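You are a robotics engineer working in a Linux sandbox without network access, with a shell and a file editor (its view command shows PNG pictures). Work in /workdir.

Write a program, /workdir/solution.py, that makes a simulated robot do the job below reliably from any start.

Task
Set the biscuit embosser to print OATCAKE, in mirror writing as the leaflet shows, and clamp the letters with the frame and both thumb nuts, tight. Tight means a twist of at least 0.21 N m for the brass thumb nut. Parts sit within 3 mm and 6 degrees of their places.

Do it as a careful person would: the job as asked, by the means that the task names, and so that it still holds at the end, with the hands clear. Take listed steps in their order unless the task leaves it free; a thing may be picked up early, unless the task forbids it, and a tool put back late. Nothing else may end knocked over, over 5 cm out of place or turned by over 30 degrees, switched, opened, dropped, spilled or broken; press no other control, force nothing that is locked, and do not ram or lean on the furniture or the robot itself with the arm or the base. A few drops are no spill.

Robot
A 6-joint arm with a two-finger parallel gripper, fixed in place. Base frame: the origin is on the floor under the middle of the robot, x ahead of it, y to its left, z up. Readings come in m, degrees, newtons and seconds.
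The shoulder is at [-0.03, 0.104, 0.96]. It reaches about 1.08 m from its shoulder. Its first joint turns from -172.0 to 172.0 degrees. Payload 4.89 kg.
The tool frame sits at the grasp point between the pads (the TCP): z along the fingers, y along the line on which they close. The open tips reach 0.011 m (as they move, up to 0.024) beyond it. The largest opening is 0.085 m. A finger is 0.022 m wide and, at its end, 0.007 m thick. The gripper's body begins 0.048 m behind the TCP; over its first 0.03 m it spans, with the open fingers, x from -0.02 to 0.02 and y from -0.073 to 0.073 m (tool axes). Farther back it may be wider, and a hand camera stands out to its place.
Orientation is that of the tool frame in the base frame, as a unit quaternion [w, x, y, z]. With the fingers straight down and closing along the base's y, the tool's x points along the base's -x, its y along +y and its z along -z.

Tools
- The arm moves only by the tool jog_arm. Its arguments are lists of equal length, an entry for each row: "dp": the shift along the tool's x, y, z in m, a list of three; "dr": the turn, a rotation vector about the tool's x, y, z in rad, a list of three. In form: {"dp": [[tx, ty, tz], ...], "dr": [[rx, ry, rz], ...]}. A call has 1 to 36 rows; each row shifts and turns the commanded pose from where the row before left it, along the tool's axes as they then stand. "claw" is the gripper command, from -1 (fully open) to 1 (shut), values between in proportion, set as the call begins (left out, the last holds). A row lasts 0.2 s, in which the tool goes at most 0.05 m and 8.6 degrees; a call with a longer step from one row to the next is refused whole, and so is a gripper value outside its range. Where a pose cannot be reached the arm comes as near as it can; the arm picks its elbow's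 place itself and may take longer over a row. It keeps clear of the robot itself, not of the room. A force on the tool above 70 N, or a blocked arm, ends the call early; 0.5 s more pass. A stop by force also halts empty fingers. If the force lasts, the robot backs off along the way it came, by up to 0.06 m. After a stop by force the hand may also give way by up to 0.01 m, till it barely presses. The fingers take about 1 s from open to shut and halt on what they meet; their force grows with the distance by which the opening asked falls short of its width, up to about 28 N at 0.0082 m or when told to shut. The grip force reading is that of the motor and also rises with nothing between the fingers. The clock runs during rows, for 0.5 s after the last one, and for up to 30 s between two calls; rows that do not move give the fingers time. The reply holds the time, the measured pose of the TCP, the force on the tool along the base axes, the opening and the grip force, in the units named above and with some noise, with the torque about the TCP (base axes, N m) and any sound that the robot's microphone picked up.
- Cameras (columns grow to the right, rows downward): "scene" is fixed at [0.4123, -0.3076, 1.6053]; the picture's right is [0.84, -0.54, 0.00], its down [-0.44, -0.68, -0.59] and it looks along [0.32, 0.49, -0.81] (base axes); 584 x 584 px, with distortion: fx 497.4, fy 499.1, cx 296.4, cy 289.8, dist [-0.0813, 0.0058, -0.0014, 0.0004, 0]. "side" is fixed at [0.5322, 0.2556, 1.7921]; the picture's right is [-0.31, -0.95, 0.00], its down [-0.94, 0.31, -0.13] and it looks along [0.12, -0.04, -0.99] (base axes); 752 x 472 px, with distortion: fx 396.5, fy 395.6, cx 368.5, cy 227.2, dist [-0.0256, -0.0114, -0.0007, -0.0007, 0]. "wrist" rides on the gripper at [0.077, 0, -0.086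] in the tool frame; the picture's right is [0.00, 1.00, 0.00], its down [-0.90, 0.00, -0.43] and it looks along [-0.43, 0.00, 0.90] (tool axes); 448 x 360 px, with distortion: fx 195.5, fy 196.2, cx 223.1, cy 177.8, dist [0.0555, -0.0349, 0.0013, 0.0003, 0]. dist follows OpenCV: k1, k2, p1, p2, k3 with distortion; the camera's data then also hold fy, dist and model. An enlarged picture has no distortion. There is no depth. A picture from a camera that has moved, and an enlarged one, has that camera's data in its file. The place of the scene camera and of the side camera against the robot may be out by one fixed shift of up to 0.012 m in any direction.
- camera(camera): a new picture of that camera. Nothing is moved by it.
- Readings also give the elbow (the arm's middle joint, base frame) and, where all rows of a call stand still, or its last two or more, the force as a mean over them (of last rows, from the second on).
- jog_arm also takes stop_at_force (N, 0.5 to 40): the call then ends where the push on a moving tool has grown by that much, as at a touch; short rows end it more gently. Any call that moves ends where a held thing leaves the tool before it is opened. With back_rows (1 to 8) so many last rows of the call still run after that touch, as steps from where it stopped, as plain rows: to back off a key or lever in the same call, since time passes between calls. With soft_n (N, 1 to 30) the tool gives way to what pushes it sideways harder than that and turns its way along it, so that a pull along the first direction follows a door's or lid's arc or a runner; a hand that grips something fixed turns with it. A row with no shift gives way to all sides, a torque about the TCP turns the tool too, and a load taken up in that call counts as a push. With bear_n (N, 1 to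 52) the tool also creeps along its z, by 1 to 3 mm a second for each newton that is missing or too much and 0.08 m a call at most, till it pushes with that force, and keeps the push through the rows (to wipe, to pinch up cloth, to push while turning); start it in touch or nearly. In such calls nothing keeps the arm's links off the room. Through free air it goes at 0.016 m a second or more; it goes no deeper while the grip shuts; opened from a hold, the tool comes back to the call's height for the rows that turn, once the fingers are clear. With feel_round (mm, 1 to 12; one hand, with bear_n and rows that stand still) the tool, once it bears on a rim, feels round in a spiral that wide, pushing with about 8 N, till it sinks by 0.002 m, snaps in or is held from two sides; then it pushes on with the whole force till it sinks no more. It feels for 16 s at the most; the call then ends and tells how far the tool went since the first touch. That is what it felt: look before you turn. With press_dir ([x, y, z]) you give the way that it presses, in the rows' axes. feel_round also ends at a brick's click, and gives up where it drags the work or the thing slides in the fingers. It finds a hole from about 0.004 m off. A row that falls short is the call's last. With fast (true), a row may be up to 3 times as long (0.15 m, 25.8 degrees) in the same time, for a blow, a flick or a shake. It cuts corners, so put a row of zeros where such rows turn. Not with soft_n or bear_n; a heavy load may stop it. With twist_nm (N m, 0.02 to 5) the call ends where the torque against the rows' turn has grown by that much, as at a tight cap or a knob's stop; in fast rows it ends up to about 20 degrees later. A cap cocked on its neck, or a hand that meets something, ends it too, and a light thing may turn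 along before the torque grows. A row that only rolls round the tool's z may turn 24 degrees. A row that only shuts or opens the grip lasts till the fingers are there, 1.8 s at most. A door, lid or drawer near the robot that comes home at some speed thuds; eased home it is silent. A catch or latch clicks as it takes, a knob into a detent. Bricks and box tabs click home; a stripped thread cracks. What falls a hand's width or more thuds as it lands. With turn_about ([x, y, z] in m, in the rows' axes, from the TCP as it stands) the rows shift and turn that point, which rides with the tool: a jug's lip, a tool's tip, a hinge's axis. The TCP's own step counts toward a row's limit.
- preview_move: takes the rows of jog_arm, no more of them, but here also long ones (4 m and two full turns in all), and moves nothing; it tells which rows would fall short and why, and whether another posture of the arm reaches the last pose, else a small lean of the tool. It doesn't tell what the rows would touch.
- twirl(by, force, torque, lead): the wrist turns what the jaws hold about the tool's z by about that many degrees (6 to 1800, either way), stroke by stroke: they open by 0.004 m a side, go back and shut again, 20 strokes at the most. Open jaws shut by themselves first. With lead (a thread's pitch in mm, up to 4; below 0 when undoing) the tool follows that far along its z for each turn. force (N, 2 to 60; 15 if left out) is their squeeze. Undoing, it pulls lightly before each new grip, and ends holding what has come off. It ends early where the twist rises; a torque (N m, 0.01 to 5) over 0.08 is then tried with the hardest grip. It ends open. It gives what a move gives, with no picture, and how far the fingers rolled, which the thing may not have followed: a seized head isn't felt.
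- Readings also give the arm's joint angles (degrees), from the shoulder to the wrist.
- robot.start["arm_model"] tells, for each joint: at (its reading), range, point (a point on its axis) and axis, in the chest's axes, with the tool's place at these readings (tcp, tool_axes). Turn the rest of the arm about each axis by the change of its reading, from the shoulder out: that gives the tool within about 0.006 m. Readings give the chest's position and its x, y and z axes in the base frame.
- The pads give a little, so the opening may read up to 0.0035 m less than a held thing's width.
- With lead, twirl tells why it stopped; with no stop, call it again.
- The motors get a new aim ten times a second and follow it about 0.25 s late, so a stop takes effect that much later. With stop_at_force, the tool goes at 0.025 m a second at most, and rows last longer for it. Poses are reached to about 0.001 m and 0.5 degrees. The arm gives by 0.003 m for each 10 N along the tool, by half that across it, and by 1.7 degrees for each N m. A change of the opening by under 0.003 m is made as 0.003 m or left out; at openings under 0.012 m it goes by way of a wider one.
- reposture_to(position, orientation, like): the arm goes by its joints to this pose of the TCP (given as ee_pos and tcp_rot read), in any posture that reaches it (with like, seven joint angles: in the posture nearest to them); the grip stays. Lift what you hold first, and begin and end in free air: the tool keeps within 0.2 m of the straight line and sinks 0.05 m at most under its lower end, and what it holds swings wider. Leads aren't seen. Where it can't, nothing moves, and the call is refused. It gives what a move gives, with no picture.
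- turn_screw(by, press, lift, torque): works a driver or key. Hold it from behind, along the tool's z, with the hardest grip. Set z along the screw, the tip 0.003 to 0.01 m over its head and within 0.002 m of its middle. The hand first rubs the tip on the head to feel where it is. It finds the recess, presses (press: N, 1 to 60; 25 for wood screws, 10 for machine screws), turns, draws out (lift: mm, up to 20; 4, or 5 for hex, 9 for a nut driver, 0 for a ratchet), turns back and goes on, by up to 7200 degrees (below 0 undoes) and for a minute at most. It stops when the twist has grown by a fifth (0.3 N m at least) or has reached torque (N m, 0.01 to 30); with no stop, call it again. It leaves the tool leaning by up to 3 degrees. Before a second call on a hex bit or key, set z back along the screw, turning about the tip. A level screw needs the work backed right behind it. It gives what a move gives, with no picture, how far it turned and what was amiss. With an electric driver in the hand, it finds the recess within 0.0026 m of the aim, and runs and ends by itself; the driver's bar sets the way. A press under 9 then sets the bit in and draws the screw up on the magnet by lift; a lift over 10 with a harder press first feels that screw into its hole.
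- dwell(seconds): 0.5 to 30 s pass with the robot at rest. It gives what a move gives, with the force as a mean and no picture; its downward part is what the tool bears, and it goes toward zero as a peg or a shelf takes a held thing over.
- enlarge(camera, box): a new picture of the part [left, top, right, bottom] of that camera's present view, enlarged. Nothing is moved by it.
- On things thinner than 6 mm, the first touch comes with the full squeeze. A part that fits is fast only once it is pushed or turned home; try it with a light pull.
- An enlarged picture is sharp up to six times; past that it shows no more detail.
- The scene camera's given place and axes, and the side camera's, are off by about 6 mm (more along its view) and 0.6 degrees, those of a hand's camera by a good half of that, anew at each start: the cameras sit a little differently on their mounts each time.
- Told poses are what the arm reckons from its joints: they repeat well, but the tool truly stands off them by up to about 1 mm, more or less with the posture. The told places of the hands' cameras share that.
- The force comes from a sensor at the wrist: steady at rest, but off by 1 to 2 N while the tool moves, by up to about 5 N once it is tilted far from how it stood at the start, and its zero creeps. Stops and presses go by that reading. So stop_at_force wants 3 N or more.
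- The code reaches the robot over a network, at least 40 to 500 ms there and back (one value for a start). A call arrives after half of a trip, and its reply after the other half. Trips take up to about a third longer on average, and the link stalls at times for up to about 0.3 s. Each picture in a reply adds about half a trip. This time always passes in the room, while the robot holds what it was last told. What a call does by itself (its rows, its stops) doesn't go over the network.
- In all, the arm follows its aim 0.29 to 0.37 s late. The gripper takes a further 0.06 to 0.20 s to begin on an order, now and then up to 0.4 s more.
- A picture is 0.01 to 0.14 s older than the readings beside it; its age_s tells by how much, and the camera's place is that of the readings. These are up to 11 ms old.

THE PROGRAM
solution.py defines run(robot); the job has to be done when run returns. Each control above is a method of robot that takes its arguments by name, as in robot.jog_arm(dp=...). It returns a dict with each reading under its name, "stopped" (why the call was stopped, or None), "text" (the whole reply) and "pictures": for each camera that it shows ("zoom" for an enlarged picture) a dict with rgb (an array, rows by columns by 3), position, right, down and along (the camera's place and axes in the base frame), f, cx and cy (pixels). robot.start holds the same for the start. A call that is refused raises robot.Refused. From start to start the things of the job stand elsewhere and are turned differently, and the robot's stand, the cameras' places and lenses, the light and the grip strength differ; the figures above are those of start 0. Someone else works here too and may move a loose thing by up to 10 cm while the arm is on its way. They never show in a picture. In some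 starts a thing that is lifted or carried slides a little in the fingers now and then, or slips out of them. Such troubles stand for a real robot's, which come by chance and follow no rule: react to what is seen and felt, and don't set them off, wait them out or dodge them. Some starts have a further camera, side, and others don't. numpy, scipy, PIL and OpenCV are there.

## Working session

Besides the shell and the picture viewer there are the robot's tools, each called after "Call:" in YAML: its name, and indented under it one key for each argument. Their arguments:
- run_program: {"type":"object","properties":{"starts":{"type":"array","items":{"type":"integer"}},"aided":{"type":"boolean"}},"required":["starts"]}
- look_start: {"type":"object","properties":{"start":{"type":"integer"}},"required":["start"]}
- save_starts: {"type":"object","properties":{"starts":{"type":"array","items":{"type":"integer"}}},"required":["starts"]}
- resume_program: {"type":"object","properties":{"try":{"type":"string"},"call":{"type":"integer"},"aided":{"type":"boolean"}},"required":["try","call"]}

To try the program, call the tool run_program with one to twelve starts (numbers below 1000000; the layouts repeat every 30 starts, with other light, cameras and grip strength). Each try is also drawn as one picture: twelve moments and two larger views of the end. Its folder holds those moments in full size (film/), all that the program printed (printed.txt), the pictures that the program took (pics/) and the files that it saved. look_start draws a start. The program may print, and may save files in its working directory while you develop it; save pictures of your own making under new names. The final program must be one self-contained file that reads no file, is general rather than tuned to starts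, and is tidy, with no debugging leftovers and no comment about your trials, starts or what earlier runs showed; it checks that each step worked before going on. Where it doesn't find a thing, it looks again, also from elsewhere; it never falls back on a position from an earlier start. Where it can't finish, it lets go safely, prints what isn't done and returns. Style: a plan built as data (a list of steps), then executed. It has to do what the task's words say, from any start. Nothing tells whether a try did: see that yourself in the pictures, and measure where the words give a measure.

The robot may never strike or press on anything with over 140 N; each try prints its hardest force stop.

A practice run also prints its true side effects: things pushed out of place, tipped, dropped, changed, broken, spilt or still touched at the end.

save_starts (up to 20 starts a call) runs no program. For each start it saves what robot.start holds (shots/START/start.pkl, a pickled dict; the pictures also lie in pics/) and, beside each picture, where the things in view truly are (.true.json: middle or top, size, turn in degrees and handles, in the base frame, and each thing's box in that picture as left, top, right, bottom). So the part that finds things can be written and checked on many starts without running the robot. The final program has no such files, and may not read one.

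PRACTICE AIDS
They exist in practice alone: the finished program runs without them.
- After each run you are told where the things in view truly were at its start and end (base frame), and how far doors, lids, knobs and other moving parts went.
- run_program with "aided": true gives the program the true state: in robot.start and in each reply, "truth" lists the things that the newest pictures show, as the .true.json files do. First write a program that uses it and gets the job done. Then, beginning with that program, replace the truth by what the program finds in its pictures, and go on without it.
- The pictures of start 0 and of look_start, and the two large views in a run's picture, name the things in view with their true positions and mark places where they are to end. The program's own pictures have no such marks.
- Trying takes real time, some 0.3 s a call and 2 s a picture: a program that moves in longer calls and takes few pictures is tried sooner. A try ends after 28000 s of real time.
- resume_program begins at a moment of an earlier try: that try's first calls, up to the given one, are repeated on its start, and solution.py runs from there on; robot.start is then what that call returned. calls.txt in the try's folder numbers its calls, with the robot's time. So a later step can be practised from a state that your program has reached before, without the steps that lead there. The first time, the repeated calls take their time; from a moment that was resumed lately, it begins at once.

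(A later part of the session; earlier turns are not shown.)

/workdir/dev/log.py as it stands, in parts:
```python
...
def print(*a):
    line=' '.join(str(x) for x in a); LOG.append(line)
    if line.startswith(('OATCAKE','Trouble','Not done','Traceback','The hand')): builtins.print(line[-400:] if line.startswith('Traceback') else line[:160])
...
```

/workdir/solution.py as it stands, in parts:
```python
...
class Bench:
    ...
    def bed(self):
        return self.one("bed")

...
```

Call:
run_program:
  starts: [222,223,224,225,226,227,228,229,230,231,232,233]
  aided: false

```text
start 222: the program ran to its end; ended at 1427 s after 818 calls; force stops 0; side effects: none; picture: runs/033_start222/film.png
truly, at the start (base frame, m): embosser bed middle [0.865, 0.2, 0.774], turned -90.0 degrees; letter o block middle [0.981, 0.157, 0.766], turned -176.0 degrees; letter a block middle [0.798, -0.133, 0.766], turned -159.0 degrees; letter t block middle [0.822, 0.538, 0.765], turned -87.0 degrees; letter c block middle [0.954, 0.077, 0.766], turned 129.0 degrees; letter a block middle [0.74, -0.14, 0.766], turned 25.0 degrees; letter k block middle [0.673, 0.383, 0.765], turned -51.0 degrees; letter e block middle [0.903, -0.109, 0.766], turned 25.0 degrees; clamp frame middle [0.725, 0.2, 0.767], turned -90.0 degrees; brass thumb nut middle [0.71, 0.445, 0.758], turned -179.0 degrees; brass thumb nut middle [0.668, 0.209, 0.758], turned -89.0 degrees; blue prep board middle [0.835, 0.2, 0.752], turned -90.0 degrees
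truly, at the end (base frame, m): embosser bed middle [0.864, 0.2, 0.774], turned -91.0 degrees; letter o block middle [0.863, 0.121, 0.777], turned -91.0 degrees; letter a block middle [0.864, 0.148, 0.777], turned -91.0 degrees; letter t block middle [0.864, 0.173, 0.777], turned -90.0 degrees; letter c block middle [0.864, 0.199, 0.777], turned -90.0 degrees; letter a block middle [0.864, 0.226, 0.777], turned -91.0 degrees; letter k block middle [0.864, 0.252, 0.777], turned -91.0 degrees; letter e block middle [0.865, 0.278, 0.777], turned -91.0 degrees; clamp frame middle [0.864, 0.2, 0.775], turned -91.0 degrees; brass thumb nut middle [0.865, 0.312, 0.786], turned -163.0 degrees; brass thumb nut middle [0.863, 0.088, 0.786], turned -99.0 degrees; letter l block middle [0.815, 0.0, 0.766], turned -81.0 degrees; blue prep board middle [0.835, 0.2, 0.752], turned -90.0 degrees; embosser leaflet middle [1.108, 0.2, 0.873], turned -90.0 degrees
truly, parts that move: next customer button slides from 0 (shut) to 4 (open) mm: -0 at the start, -0 to -0 on the way, -0 at the end
OATCAKE is set and clamped; the nuts took 0.35 and 0.35 N m

start 223: the program ran to its end; ended at 1215 s after 741 calls; force stops 0; side effects: none; picture: runs/033_start223/film.png
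truly, at the start (base frame, m): embosser bed middle [0.893, 0.062, 0.774], turned -125.0 degrees; letter o block middle [0.833, 0.275, 0.766], turned -146.0 degrees; letter a block middle [0.794, -0.178, 0.766], turned 25.0 degrees; letter t block middle [0.831, 0.325, 0.765], turned -68.0 degrees; letter c block middle [0.905, -0.1, 0.766], turned -86.0 degrees; letter a block middle [0.637, -0.026, 0.756], turned 89.0 degrees; letter k block middle [0.653, 0.123, 0.762], turned -114.0 degrees; letter e block middle [0.872, -0.229, 0.766], turned 39.0 degrees; clamp frame middle [0.725, 0.1, 0.767], turned -90.0 degrees; brass thumb nut middle [0.648, 0.398, 0.748], turned -58.0 degrees; brass thumb nut middle [0.735, -0.229, 0.758], turned 170.0 degrees
truly, at the end (base frame, m): embosser bed middle [0.89, 0.062, 0.774], turned -118.0 degrees; letter o block middle [0.853, -0.007, 0.777], turned -118.0 degrees; letter a block middle [0.865, 0.016, 0.777], turned -118.0 degrees; letter t block middle [0.877, 0.039, 0.777], turned -118.0 degrees; letter c block middle [0.89, 0.062, 0.777], turned -119.0 degrees; letter a block middle [0.903, 0.084, 0.777], turned -119.0 degrees; letter k block middle [0.915, 0.107, 0.777], turned -118.0 degrees; letter e block middle [0.927, 0.13, 0.777], turned -119.0 degrees; clamp frame middle [0.89, 0.062, 0.775], turned -119.0 degrees; brass thumb nut middle [0.943, 0.16, 0.786], turned -60.0 degrees; brass thumb nut middle [0.837, -0.037, 0.786], turned -148.0 degrees; letter l block middle [0.815, -0.1, 0.766], turned -81.0 degrees; blue prep board middle [0.835, 0.1, 0.752], turned -90.0 degrees; embosser leaflet middle [1.108, 0.1, 0.873], turned -90.0 degrees
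Trouble at 'put the right nut on its stud': the arm was stopped on its way (stopped in row 7: the held thing left the tool; the commanded pose is now the measured one)
OATCAKE is set and clamped; the nuts took 0.39 and 0.38 N m

start 224: the program ran to its end; ended at 1361 s after 753 calls; force stops 0; side effects: none; picture: runs/033_start224/film.png
truly, at the start (base frame, m): embosser bed middle [0.947, 0.213, 0.774], turned -83.0 degrees; letter o block middle [0.91, 0.396, 0.766], turned 102.0 degrees; letter a block middle [0.898, -0.01, 0.766], turned 175.0 degrees; letter t block middle [0.85, 0.529, 0.765], turned 27.0 degrees; letter c block middle [0.854, 0.138, 0.766], turned -74.0 degrees; letter a block middle [0.679, -0.073, 0.766], turned -100.0 degrees; letter k block middle [0.652, 0.167, 0.761], turned -54.0 degrees; letter e block middle [0.858, -0.101, 0.766], turned 154.0 degrees; clamp frame middle [0.725, 0.25, 0.767], turned -90.0 degrees; brass thumb nut middle [0.657, 0.423, 0.753], turned -105.0 degrees; brass thumb nut middle [0.657, 0.004, 0.753], turned -36.0 degrees; lemon curd pot middle [0.475, -0.427, 0.763], turned -90.0 degrees; gooseberry pot middle [0.55, -0.427, 0.763], turned -90.0 degrees; raspberry pot middle [0.625, -0.427, 0.763], turned -90.0 degrees; plum pot middle [0.7, -0.427, 0.763], turned -90.0 degrees
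truly, at the end (base frame, m): embosser bed middle [0.919, 0.206, 0.774], turned -80.0 degrees; letter o block middle [0.932, 0.129, 0.777], turned 100.0 degrees; letter a block middle [0.928, 0.155, 0.777], turned -80.0 degrees; letter t block middle [0.924, 0.181, 0.777], turned -80.0 degrees; letter c block middle [0.919, 0.206, 0.777], turned -80.0 degrees; letter a block middle [0.915, 0.232, 0.777], turned -80.0 degrees; letter k block middle [0.91, 0.258, 0.777], turned -81.0 degrees; letter e block middle [0.906, 0.283, 0.777], turned -80.0 degrees; clamp frame middle [0.919, 0.205, 0.775], turned -81.0 degrees; brass thumb nut middle [0.9, 0.317, 0.786], turned -92.0 degrees; brass thumb nut middle [0.938, 0.096, 0.786], turned -169.0 degrees; letter l block middle [0.815, 0.05, 0.766], turned -81.0 degrees; blue prep board middle [0.835, 0.25, 0.752], turned -90.0 degrees; embosser leaflet middle [1.108, 0.25, 0.873], turned -90.0 degrees
truly, parts that move: counter bell button slides from 0 (shut) to 4 (open) mm: -0 at the start, -0 to -0 on the way, -0 at the end; next customer button slides from 0 (shut) to 4 (open) mm: -0 at the start, -0 to -0 on the way, -0 at the end
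OATCAKE is set and clamped; the nuts took 0.36 and 0.36 N m

start 225: the program ran to its end; ended at 1385 s after 747 calls; force stops 0; side effects: none; picture: runs/033_start225/film.png
truly, at the start (base frame, m): embosser bed middle [0.839, 0.134, 0.774], turned 87.0 degrees; letter o block middle [0.758, 0.175, 0.766], turned -177.0 degrees; letter a block middle [0.82, -0.248, 0.766], turned -64.0 degrees; letter t block middle [0.787, 0.349, 0.765], turned 4.0 degrees; letter c block middle [0.763, 0.106, 0.766], turned 108.0 degrees; letter a block middle [0.603, 0.14, 0.762], turned -96.0 degrees; letter k block middle [0.592, 0.191, 0.755], turned 87.0 degrees; letter e block middle [0.893, -0.244, 0.766], turned 23.0 degrees; clamp frame middle [0.675, 0.1, 0.767], turned -90.0 degrees; brass thumb nut middle [0.632, 0.31, 0.758], turned -165.0 degrees; brass thumb nut middle [0.642, -0.078, 0.758], turned -128.0 degrees
truly, at the end (base frame, m): embosser bed middle [0.839, 0.134, 0.774], turned 86.0 degrees; letter o block middle [0.834, 0.056, 0.777], turned -94.0 degrees; letter a block middle [0.84, 0.16, 0.777], turned -94.0 degrees; letter t block middle [0.837, 0.108, 0.777], turned -94.0 degrees; letter c block middle [0.839, 0.134, 0.777], turned -94.0 degrees; letter a block middle [0.836, 0.082, 0.777], turned -94.0 degrees; letter k block middle [0.842, 0.186, 0.777], turned -94.0 degrees; letter e block middle [0.844, 0.212, 0.777], turned -94.0 degrees; clamp frame middle [0.839, 0.134, 0.775], turned -94.0 degrees; brass thumb nut middle [0.846, 0.246, 0.786], turned -146.0 degrees; brass thumb nut middle [0.832, 0.022, 0.786], turned 79.0 degrees; blue prep board middle [0.785, 0.1, 0.752], turned -90.0 degrees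; letter l block middle [0.765, -0.1, 0.766], turned -81.0 degrees; embosser leaflet middle [1.058, 0.1, 0.873], turned -90.0 degrees; letter r block middle [0.855, 0.37, 0.766], turned -94.0 degrees
truly, parts that move: ticket lever turns from 0 (shut) to 55 (open) degrees: -0 at the start, -0 to -0 on the way, -0 at the end
OATCAKE is set and clamped; the nuts took 0.39 and 0.40 N m

start 226: the program ran to its end; ended at 1807 s after 1094 calls; force stops 0; side effects: none; picture: runs/033_start226/film.png
truly, at the start (base frame, m): embosser bed middle [0.903, 0.198, 0.774], turned 96.0 degrees; letter o block middle [0.828, 0.412, 0.766], turned 58.0 degrees; letter a block middle [0.913, -0.111, 0.766], turned -80.0 degrees; letter t block middle [0.906, 0.51, 0.765], turned 79.0 degrees; letter c block middle [0.958, -0.016, 0.766], turned -133.0 degrees; letter a block middle [0.647, 0.078, 0.756], turned 176.0 degrees; letter k block middle [0.634, 0.516, 0.751], turned 148.0 degrees; letter e block middle [0.941, -0.066, 0.766], turned 96.0 degrees; clamp frame middle [0.725, 0.2, 0.767], turned -90.0 degrees; brass thumb nut middle [0.76, 0.531, 0.758], turned -76.0 degrees; brass thumb nut middle [0.654, 0.228, 0.75], turned -90.0 degrees; lemon curd pot middle [0.475, -0.477, 0.763], turned -90.0 degrees
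truly, at the end (base frame, m): embosser bed middle [0.903, 0.198, 0.774], turned 96.0 degrees; letter o block middle [0.911, 0.12, 0.777], turned 96.0 degrees; letter a block middle [0.909, 0.147, 0.777], turned -84.0 degrees; letter t block middle [0.906, 0.172, 0.777], turned -84.0 degrees; letter c block middle [0.903, 0.198, 0.777], turned -84.0 degrees; letter a block middle [0.9, 0.224, 0.777], turned -84.0 degrees; letter k block middle [0.897, 0.249, 0.777], turned -84.0 degrees; letter e block middle [0.894, 0.275, 0.777], turned -84.0 degrees; clamp frame middle [0.903, 0.198, 0.775], turned -84.0 degrees; brass thumb nut middle [0.89, 0.309, 0.786], turned -72.0 degrees; brass thumb nut middle [0.915, 0.087, 0.786], turned 114.0 degrees; letter l block middle [0.815, 0.0, 0.766], turned -81.0 degrees; blue prep board middle [0.835, 0.2, 0.752], turned -90.0 degrees; embosser leaflet middle [1.108, 0.2, 0.873], turned -90.0 degrees; letter r block middle [0.905, 0.47, 0.766], turned -94.0 degrees
truly, parts that move: counter bell button slides from 0 (shut) to 4 (open) mm: -0 at the start, -0 to -0 on the way, -0 at the end
OATCAKE is set and clamped; the nuts took 0.32 and 0.30 N m

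start 227: the program ran to its end; ended at 1280 s after 725 calls; force stops 0; side effects: none; picture: runs/033_start227/film.png
truly, at the start (base frame, m): embosser bed middle [0.815, 0.15, 0.774], turned -90.0 degrees; letter o block middle [0.773, 0.365, 0.766], turned -37.0 degrees; letter a block middle [0.893, -0.17, 0.766], turned -102.0 degrees; letter t block middle [0.75, 0.444, 0.765], turned -132.0 degrees; letter c block middle [0.914, 0.146, 0.766], turned -74.0 degrees; letter a block middle [0.712, -0.202, 0.766], turned -83.0 degrees; letter k block middle [0.59, 0.027, 0.755], turned 127.0 degrees; letter e block middle [0.818, -0.204, 0.766], turned 122.0 degrees; clamp frame middle [0.675, 0.15, 0.767], turned -90.0 degrees; brass thumb nut middle [0.578, 0.342, 0.748], turned -90.0 degrees; brass thumb nut middle [0.651, -0.137, 0.758], turned 156.0 degrees; letter l block middle [0.765, -0.05, 0.766], turned -81.0 degrees; raspberry pot middle [0.575, -0.527, 0.763], turned -90.0 degrees; plum pot middle [0.65, -0.527, 0.763], turned -90.0 degrees; gooseberry pot middle [0.5, -0.527, 0.763], turned -90.0 degrees; apricot pot middle [0.725, -0.527, 0.763], turned -90.0 degrees
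truly, at the end (base frame, m): embosser bed middle [0.813, 0.149, 0.774], turned -89.0 degrees; letter o block middle [0.814, 0.072, 0.777], turned -90.0 degrees; letter a block middle [0.814, 0.098, 0.777], turned -90.0 degrees; letter t block middle [0.814, 0.123, 0.777], turned -89.0 degrees; letter c block middle [0.814, 0.15, 0.777], turned -89.0 degrees; letter a block middle [0.813, 0.176, 0.777], turned -90.0 degrees; letter k block middle [0.813, 0.201, 0.777], turned -89.0 degrees; letter e block middle [0.813, 0.227, 0.777], turned -90.0 degrees; clamp frame middle [0.813, 0.15, 0.775], turned -90.0 degrees; brass thumb nut middle [0.812, 0.261, 0.786], turned -70.0 degrees; brass thumb nut middle [0.815, 0.037, 0.786], turned 24.0 degrees; letter l block middle [0.765, -0.05, 0.766], turned -81.0 degrees; blue prep board middle [0.785, 0.15, 0.752], turned -90.0 degrees; embosser leaflet middle [1.058, 0.15, 0.873], turned -90.0 degrees
truly, parts that move: counter bell button slides from 0 (shut) to 4 (open) mm: -0 at the start, -0 to -0 on the way, -0 at the end; next customer button slides from 0 (shut) to 4 (open) mm: -0 at the start, -0 to -0 on the way, -0 at the end
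OATCAKE is set and clamped; the nuts took 0.36 and 0.39 N m

start 228: the program ran to its end; ended at 1134 s after 707 calls; force stops 0; side effects: none; picture: runs/033_start228/film.png
truly, at the start (base frame, m): embosser bed middle [0.844, 0.07, 0.774], turned 78.0 degrees; letter o block middle [0.928, 0.028, 0.766], turned -180.0 degrees; letter a block middle [0.927, -0.182, 0.766], turned -114.0 degrees; letter t block middle [0.755, 0.106, 0.765], turned 26.0 degrees; letter c block middle [0.855, -0.1, 0.766], turned -86.0 degrees; letter a block middle [0.703, -0.16, 0.766], turned 57.0 degrees; letter k block middle [0.701, 0.463, 0.765], turned -147.0 degrees; letter e block middle [0.786, -0.15, 0.766], turned -9.0 degrees; clamp frame middle [0.675, 0.1, 0.767], turned -90.0 degrees; brass thumb nut middle [0.722, 0.391, 0.758], turned -170.0 degrees; brass thumb nut middle [0.642, -0.163, 0.758], turned -26.0 degrees; letter l block middle [0.765, -0.1, 0.766], turned -81.0 degrees
truly, at the end (base frame, m): embosser bed middle [0.842, 0.07, 0.774], turned 78.0 degrees; letter o block middle [0.826, -0.007, 0.777], turned -102.0 degrees; letter a block middle [0.832, 0.019, 0.777], turned -102.0 degrees; letter t block middle [0.837, 0.044, 0.777], turned -102.0 degrees; letter c block middle [0.843, 0.07, 0.777], turned -102.0 degrees; letter a block middle [0.848, 0.095, 0.777], turned -102.0 degrees; letter k block middle [0.853, 0.12, 0.777], turned -102.0 degrees; letter e block middle [0.859, 0.146, 0.777], turned -102.0 degrees; clamp frame middle [0.842, 0.069, 0.775], turned -103.0 degrees; brass thumb nut middle [0.866, 0.179, 0.786], turned -174.0 degrees; brass thumb nut middle [0.819, -0.04, 0.786], turned -173.0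 degrees; letter l block middle [0.765, -0.1, 0.766], turned -81.0 degrees; blue prep board middle [0.785, 0.1, 0.752], turned -90.0 degrees; embosser leaflet middle [1.058, 0.1, 0.873], turned -90.0 degrees
truly, parts that move: counter bell button slides from 0 (shut) to 4 (open) mm: -0 at the start, -0 to -0 on the way, -0 at the end; next customer button slides from 0 (shut) to 4 (open) mm: -0 at the start, -0 to -0 on the way, -0 at the end
Trouble at 'set letter 1, O': the arm was stopped on its way (stopped in row 4: the held thing left the tool; the commanded pose is now the measured one)
Trouble at 'set letter 6, K': the K is not where it was
OATCAKE is set and clamped; the nuts took 0.36 and 0.40 N m

start 229: the program ran to its end; ended at 1081 s after 695 calls; force stops 0; side effects: none; picture: runs/033_start229/film.png
truly, at the start (base frame, m): embosser bed middle [0.765, 0.25, 0.774], turned -90.0 degrees; letter o block middle [0.855, 0.428, 0.766], turned 122.0 degrees; letter a block middle [0.841, -0.046, 0.766], turned 109.0 degrees; letter t block middle [0.738, 0.605, 0.765], turned 34.0 degrees; letter c block middle [0.83, 0.374, 0.766], turned 149.0 degrees; letter a block middle [0.613, -0.113, 0.766], turned -21.0 degrees; letter k block middle [0.532, 0.473, 0.755], turned 54.0 degrees; letter e block middle [0.829, -0.095, 0.766], turned 88.0 degrees; clamp frame middle [0.625, 0.25, 0.767], turned -90.0 degrees; brass thumb nut middle [0.657, 0.592, 0.758], turned 96.0 degrees; brass thumb nut middle [0.679, -0.002, 0.758], turned 25.0 degrees; blue prep board middle [0.735, 0.25, 0.752], turned -90.0 degrees
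truly, at the end (base frame, m): embosser bed middle [0.764, 0.25, 0.774], turned -90.0 degrees; letter o block middle [0.764, 0.173, 0.777], turned 90.0 degrees; letter a block middle [0.764, 0.198, 0.777], turned -90.0 degrees; letter t block middle [0.764, 0.224, 0.777], turned -90.0 degrees; letter c block middle [0.764, 0.25, 0.777], turned -90.0 degrees; letter a block middle [0.764, 0.276, 0.777], turned -90.0 degrees; letter k block middle [0.764, 0.302, 0.777], turned -90.0 degrees; letter e block middle [0.764, 0.328, 0.777], turned -90.0 degrees; clamp frame middle [0.764, 0.249, 0.775], turned -90.0 degrees; brass thumb nut middle [0.763, 0.362, 0.786], turned 102.0 degrees; brass thumb nut middle [0.764, 0.138, 0.786], turned -121.0 degrees; letter l block middle [0.715, 0.05, 0.766], turned -81.0 degrees; blue prep board middle [0.735, 0.25, 0.752], turned -90.0 degrees; embosser leaflet middle [1.009, 0.235, 0.873], turned -90.0 degrees
OATCAKE is set and clamped; the nuts took 0.38 and 0.40 N m

start 230: the program ran to its end; ended at 1256 s after 732 calls; force stops 0; side effects: none; picture: runs/033_start230/film.png
truly, at the start (base frame, m): embosser bed middle [0.865, 0.15, 0.774], turned -90.0 degrees; letter o block middle [0.972, 0.149, 0.766], turned -53.0 degrees; letter a block middle [0.992, -0.108, 0.766], turned -39.0 degrees; letter t block middle [0.853, 0.475, 0.765], turned 8.0 degrees; letter c block middle [0.935, -0.064, 0.766], turned 15.0 degrees; letter a block middle [0.701, -0.066, 0.766], turned -98.0 degrees; letter k block middle [0.653, 0.167, 0.762], turned -107.0 degrees; letter e block middle [0.915, -0.203, 0.766], turned 92.0 degrees; clamp frame middle [0.725, 0.15, 0.767], turned -90.0 degrees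; brass thumb nut middle [0.786, 0.278, 0.758], turned -41.0 degrees; brass thumb nut middle [0.712, -0.212, 0.758], turned -49.0 degrees
truly, at the end (base frame, m): embosser bed middle [0.864, 0.15, 0.774], turned -90.0 degrees; letter o block middle [0.865, 0.072, 0.777], turned -90.0 degrees; letter a block middle [0.865, 0.176, 0.777], turned -90.0 degrees; letter t block middle [0.865, 0.124, 0.777], turned -90.0 degrees; letter c block middle [0.865, 0.15, 0.777], turned -90.0 degrees; letter a block middle [0.865, 0.098, 0.777], turned -90.0 degrees; letter k block middle [0.865, 0.202, 0.777], turned -90.0 degrees; letter e block middle [0.865, 0.228, 0.777], turned -90.0 degrees; clamp frame middle [0.865, 0.151, 0.775], turned -90.0 degrees; brass thumb nut middle [0.864, 0.038, 0.786], turned -33.0 degrees; brass thumb nut middle [0.864, 0.262, 0.786], turned -168.0 degrees; letter l block middle [0.815, -0.05, 0.766], turned -81.0 degrees; blue prep board middle [0.835, 0.15, 0.752], turned -90.0 degrees; embosser leaflet middle [1.108, 0.15, 0.873], turned -90.0 degrees
truly, parts that move: ticket lever turns from 0 (shut) to 55 (open) degrees: -0 at the start, -0 to -0 on the way, -0 at the end; counter bell button slides from 0 (shut) to 4 (open) mm: -0 at the start, -0 to -0 on the way, -0 at the end
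OATCAKE is set and clamped; the nuts took 0.36 and 0.39 N m

start 231: the program ran to its end; ended at 1395 s after 920 calls; force stops 0; side effects: none; picture: runs/033_start231/film.png
truly, at the start (base frame, m): embosser bed middle [0.874, 0.173, 0.774], turned 87.0 degrees; letter o block middle [0.915, 0.363, 0.766], turned -60.0 degrees; letter a block middle [0.911, -0.028, 0.766], turned 154.0 degrees; letter t block middle [0.925, 0.455, 0.765], turned -94.0 degrees; letter c block middle [0.783, 0.076, 0.766], turned 9.0 degrees; letter a block middle [0.653, -0.138, 0.766], turned 19.0 degrees; letter k block middle [0.588, 0.433, 0.751], turned -32.0 degrees; letter e block middle [0.847, -0.111, 0.766], turned 141.0 degrees; clamp frame middle [0.675, 0.2, 0.767], turned -90.0 degrees; brass thumb nut middle [0.717, 0.482, 0.758], turned 85.0 degrees; brass thumb nut middle [0.588, -0.032, 0.748], turned -12.0 degrees; letter l block middle [0.765, 0.0, 0.766], turned -81.0 degrees; blue prep board middle [0.785, 0.2, 0.752], turned -90.0 degrees
truly, at the end (base frame, m): embosser bed middle [0.873, 0.173, 0.774], turned 86.0 degrees; letter o block middle [0.869, 0.095, 0.777], turned -94.0 degrees; letter a block middle [0.87, 0.121, 0.777], turned -94.0 degrees; letter t block middle [0.872, 0.147, 0.777], turned -93.0 degrees; letter c block middle [0.874, 0.173, 0.777], turned -94.0 degrees; letter a block middle [0.875, 0.199, 0.777], turned -94.0 degrees; letter k block middle [0.877, 0.225, 0.777], turned -94.0 degrees; letter e block middle [0.878, 0.25, 0.777], turned -94.0 degrees; clamp frame middle [0.873, 0.172, 0.775], turned -94.0 degrees; brass thumb nut middle [0.88, 0.284, 0.786], turned 86.0 degrees; brass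 thumb nut middle [0.866, 0.061, 0.786], turned -152.0 degrees; letter l block middle [0.765, 0.0, 0.766], turned -81.0 degrees; blue prep board middle [0.785, 0.2, 0.752], turned -90.0 degrees; embosser leaflet middle [1.058, 0.2, 0.873], turned -90.0 degrees
truly, parts that move: counter bell button slides from 0 (shut) to 4 (open) mm: -0 at the start, -0 to -0 on the way, -0 at the end
Trouble at 'lay the frame over the letters': the frame has slipped from the fingers
OATCAKE is set and clamped; the nuts took 0.34 and 0.32 N m

start 232: the program ran to its end; ended at 1139 s after 743 calls; force stops 0; side effects: none; picture: runs/033_start232/film.png
truly, at the start (base frame, m): embosser bed middle [0.915, 0.1, 0.774], turned -90.0 degrees; letter o block middle [1.02, 0.134, 0.766], turned -2.0 degrees; letter a block middle [0.876, -0.254, 0.766], turned 84.0 degrees; letter t block middle [1.017, 0.372, 0.765], turned 167.0 degrees; letter c block middle [0.977, -0.028, 0.766], turned 147.0 degrees; letter a block middle [0.84, -0.019, 0.766], turned -113.0 degrees; letter k block middle [0.809, 0.371, 0.765], turned -160.0 degrees; letter e block middle [0.942, -0.267, 0.766], turned -108.0 degrees; clamp frame middle [0.775, 0.1, 0.767], turned -90.0 degrees; brass thumb nut middle [0.692, 0.273, 0.748], turned 25.0 degrees; brass thumb nut middle [0.698, -0.006, 0.748], turned 103.0 degrees
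truly, at the end (base frame, m): embosser bed middle [0.915, 0.1, 0.774], turned -90.0 degrees; letter o block middle [0.915, 0.022, 0.777], turned 89.0 degrees; letter a block middle [0.915, 0.126, 0.777], turned -90.0 degrees; letter t block middle [0.915, 0.074, 0.777], turned -91.0 degrees; letter c block middle [0.915, 0.1, 0.777], turned -90.0 degrees; letter a block middle [0.914, 0.048, 0.777], turned -90.0 degrees; letter k block middle [0.916, 0.152, 0.777], turned -90.0 degrees; letter e block middle [0.916, 0.178, 0.777], turned -90.0 degrees; clamp frame middle [0.915, 0.101, 0.775], turned -91.0 degrees; brass thumb nut middle [0.915, 0.212, 0.786], turned 48.0 degrees; brass thumb nut middle [0.914, -0.012, 0.786], turned -41.0 degrees; letter l block middle [0.865, -0.1, 0.766], turned -81.0 degrees; blue prep board middle [0.885, 0.1, 0.752], turned -90.0 degrees; embosser leaflet middle [1.158, 0.1, 0.873], turned -90.0 degrees; letter r block middle [0.955, 0.37, 0.766], turned -94.0 degrees
OATCAKE is set and clamped; the nuts took 0.39 and 0.36 N m

start 233: the program ran to its end; ended at 1354 s after 887 calls; force stops 0; side effects: none; picture: runs/033_start233/film.png
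truly, at the start (base frame, m): embosser bed middle [0.783, 0.08, 0.774], turned 97.0 degrees; letter o block middle [0.849, 0.265, 0.766], turned 84.0 degrees; letter a block middle [0.803, -0.239, 0.766], turned -137.0 degrees; letter t block middle [0.745, 0.363, 0.765], turned 82.0 degrees; letter c block middle [0.909, 0.048, 0.766], turned 126.0 degrees; letter a block middle [0.622, -0.108, 0.766], turned -34.0 degrees; letter k block middle [0.69, 0.47, 0.765], turned 112.0 degrees; letter e block middle [0.922, -0.198, 0.766], turned 9.0 degrees; clamp frame middle [0.675, 0.1, 0.767], turned -90.0 degrees; brass thumb nut middle [0.598, 0.277, 0.748], turned -113.0 degrees; brass thumb nut middle [0.729, -0.228, 0.758], turned -78.0 degrees; letter l block middle [0.765, -0.1, 0.766], turned -81.0 degrees
truly, at the end (base frame, m): embosser bed middle [0.782, 0.08, 0.774], turned 97.0 degrees; letter o block middle [0.791, 0.002, 0.777], turned 96.0 degrees; letter a block middle [0.779, 0.105, 0.777], turned -83.0 degrees; letter t block middle [0.785, 0.054, 0.777], turned -83.0 degrees; letter c block middle [0.782, 0.08, 0.777], turned -83.0 degrees; letter a block middle [0.787, 0.028, 0.777], turned -83.0 degrees; letter k block middle [0.776, 0.131, 0.777], turned -83.0 degrees; letter e block middle [0.773, 0.157, 0.777], turned -83.0 degrees; clamp frame middle [0.781, 0.08, 0.775], turned -84.0 degrees; brass thumb nut middle [0.769, 0.191, 0.786], turned 110.0 degrees; brass thumb nut middle [0.794, -0.032, 0.786], turned 166.0 degrees; letter l block middle [0.765, -0.1, 0.766], turned -81.0 degrees; blue prep board middle [0.785, 0.1, 0.752], turned -90.0 degrees; embosser leaflet middle [1.058, 0.1, 0.873], turned -90.0 degrees
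truly, parts that move: ticket lever turns from 0 (shut) to 55 (open) degrees: -0 at the start, -0 to -0 on the way, -0 at the end
Trouble at 'set letter 6, K': the arm was stopped on its way (stopped in row 5: the held thing left the tool; the commanded pose is now the measured one)
Trouble at 'lay the frame over the letters': the arm was stopped on its way (stopped in row 4: the held thing left the tool; the commanded pose is now the measured one)
OATCAKE is set and clamped; the nuts took 0.33 and 0.33 N m
```

```bash
cd /workdir && md5sum solution.py && cat > /tmp/chk.py <<'EOF'
import numpy as np
# true end places as reported: bed(x,y,yaw); letters in word order (x,y,yaw); frame; nuts(x,y,z)
D={
222:((.864,.2,-91),[(.863,.121,-91),(.864,.148,-91),(.864,.173,-90),(.864,.199,-90),(.864,.226,-91),(.864,.252,-91),(.865,.278,-91)],(.864,.2,-91),[(.865,.312),(.863,.088)]),
223:((.89,.062,-118),[(.853,-.007,-118),(.865,.016,-118),(.877,.039,-118),(.89,.062,-119),(.903,.084,-119),(.915,.107,-118),(.927,.13,-119)],(.89,.062,-119),[(.943,.16),(.837,-.037)]),
224:((.919,.206,-80),[(.932,.129,100),(.928,.155,-80),(.924,.181,-80),(.919,.206,-80),(.915,.232,-80),(.91,.258,-81),(.906,.283,-80)],(.919,.205,-81),[(.9,.317),(.938,.096)]),
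225:((.839,.134,86),[(.834,.056,-94),(.836,.082,-94),(.837,.108,-94),(.839,.134,-94),(.84,.16,-94),(.842,.186,-94),(.844,.212,-94)],(.839,.134,-94),[(.846,.246),(.832,.022)]),
226:((.903,.198,96),[(.911,.12,96),(.909,.147,-84),(.906,.172,-84),(.903,.198,-84),(.9,.224,-84),(.897,.249,-84),(.894,.275,-84)],(.903,.198,-84),[(.89,.309),(.915,.087)]),
227:((.813,.149,-89),[(.814,.072,-90),(.814,.098,-90),(.814,.123,-89),(.814,.15,-89),(.813,.176,-90),(.813,.201,-89),(.813,.227,-90)],(.813,.15,-90),[(.812,.261),(.815,.037)]),
228:((.842,.07,78),[(.826,-.007,-102),(.832,.019,-102),(.837,.044,-102),(.843,.07,-102),(.848,.095,-102),(.853,.12,-102),(.859,.146,-102)],(.842,.069,-103),[(.866,.179),(.819,-.04)]),
229:((.764,.25,-90),[(.764,.173,90),(.764,.198,-90),(.764,.224,-90),(.764,.25,-90),(.764,.276,-90),(.764,.302,-90),(.764,.328,-90)],(.764,.249,-90),[(.763,.362),(.764,.138)]),
230:((.864,.15,-90),[(.865,.072,-90),(.865,.098,-90),(.865,.124,-90),(.865,.15,-90),(.865,.176,-90),(.865,.202,-90),(.865,.228,-90)],(.865,.151,-90),[(.864,.262),(.864,.038)]),
231:((.873,.173,86),[(.869,.095,-94),(.87,.121,-94),(.872,.147,-93),(.874,.173,-94),(.875,.199,-94),(.877,.225,-94),(.878,.25,-94)],(.873,.172,-94),[(.88,.284),(.866,.061)]),
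232:((.915,.1,-90),[(.915,.022,89),(.914,.048,-90),(.915,.074,-91),(.915,.1,-90),(.915,.126,-90),(.916,.152,-90),(.916,.178,-90)],(.915,.101,-91),[(.915,.212),(.914,-.012)]),
233:((.782,.08,97),[(.791,.002,96),(.787,.028,-83),(.785,.054,-83),(.782,.08,-83),(.779,.105,-83),(.776,.131,-83),(.773,.157,-83)],(.781,.08,-84),[(.769,.191),(.794,-.032)]),
}
for s,(b,L,f,N) in D.items():
    yaw=b[2] if b[2]<0 else b[2]-180
    u=np.array([np.cos(np.radians(yaw)),np.sin(np.radians(yaw))]); c=np.array(b[:2])
    d=[np.linalg.norm(np.array(l[:2])-(c+(3-i)*.026*u)) for i,l in enumerate(L)]
    a=[abs((l[2]-yaw+90)%180-90) if i==0 else abs((l[2]-yaw+180)%360-180) for i,l in enumerate(L)]
    df=np.linalg.norm(np.array(f[:2])-c); dn=[np.linalg.norm(np.array(n)-(c+sg*.112*u)) for n,sg in zip(N,(-1,1))]
    print(s,'letters %.1f mm %d deg'%(1e3*max(d),max(a)),'frame %.1f mm %d deg'%(1e3*df,abs(f[2]-yaw)),'nuts %.1f mm'%(1e3*max(dn)))
EOF
python3 /tmp/chk.py; for s in 222 223 224 225 226 227 228 229 230 231 232 233; do echo "== $s"; grep -iE "thud|crack|fell|falls|sound" runs/033_start$s/calls.txt | head -3; done; head -5 runs/033_start222/calls.txt
```

```text
c3cecc2910f7d5ba7ba8a94ec940b1e3  solution.py
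222 letters 1.1 mm 1 deg frame 0.0 mm 0 deg nuts 1.0 mm
223 letters 1.2 mm 1 deg frame 0.0 mm 1 deg nuts 1.0 mm
224 letters 0.8 mm 1 deg frame 1.0 mm 1 deg nuts 0.8 mm
225 letters 0.8 mm 0 deg frame 0.0 mm 0 deg nuts 0.9 mm
226 letters 1.0 mm 0 deg frame 0.0 mm 0 deg nuts 1.3 mm
227 letters 1.4 mm 1 deg frame 1.0 mm 1 deg nuts 1.0 mm
228 letters 1.0 mm 0 deg frame 1.0 mm 1 deg nuts 0.9 mm
229 letters 1.0 mm 0 deg frame 1.0 mm 0 deg nuts 1.0 mm
230 letters 1.0 mm 0 deg frame 1.4 mm 0 deg nuts 0.0 mm
231 letters 1.5 mm 1 deg frame 1.0 mm 0 deg nuts 1.1 mm
232 letters 1.0 mm 1 deg frame 1.0 mm 1 deg nuts 1.0 mm
233 letters 1.4 mm 1 deg frame 1.0 mm 1 deg nuts 1.8 mm
== 222
== 223
== 224
== 225
== 226
== 227
== 228
== 229
== 230
== 231
== 232
== 233
1 2.8 s jog_arm
2 3.1 s enlarge
3 7.6 s jog_arm
4 7.9 s enlarge
5 12.2 s jog_arm
```

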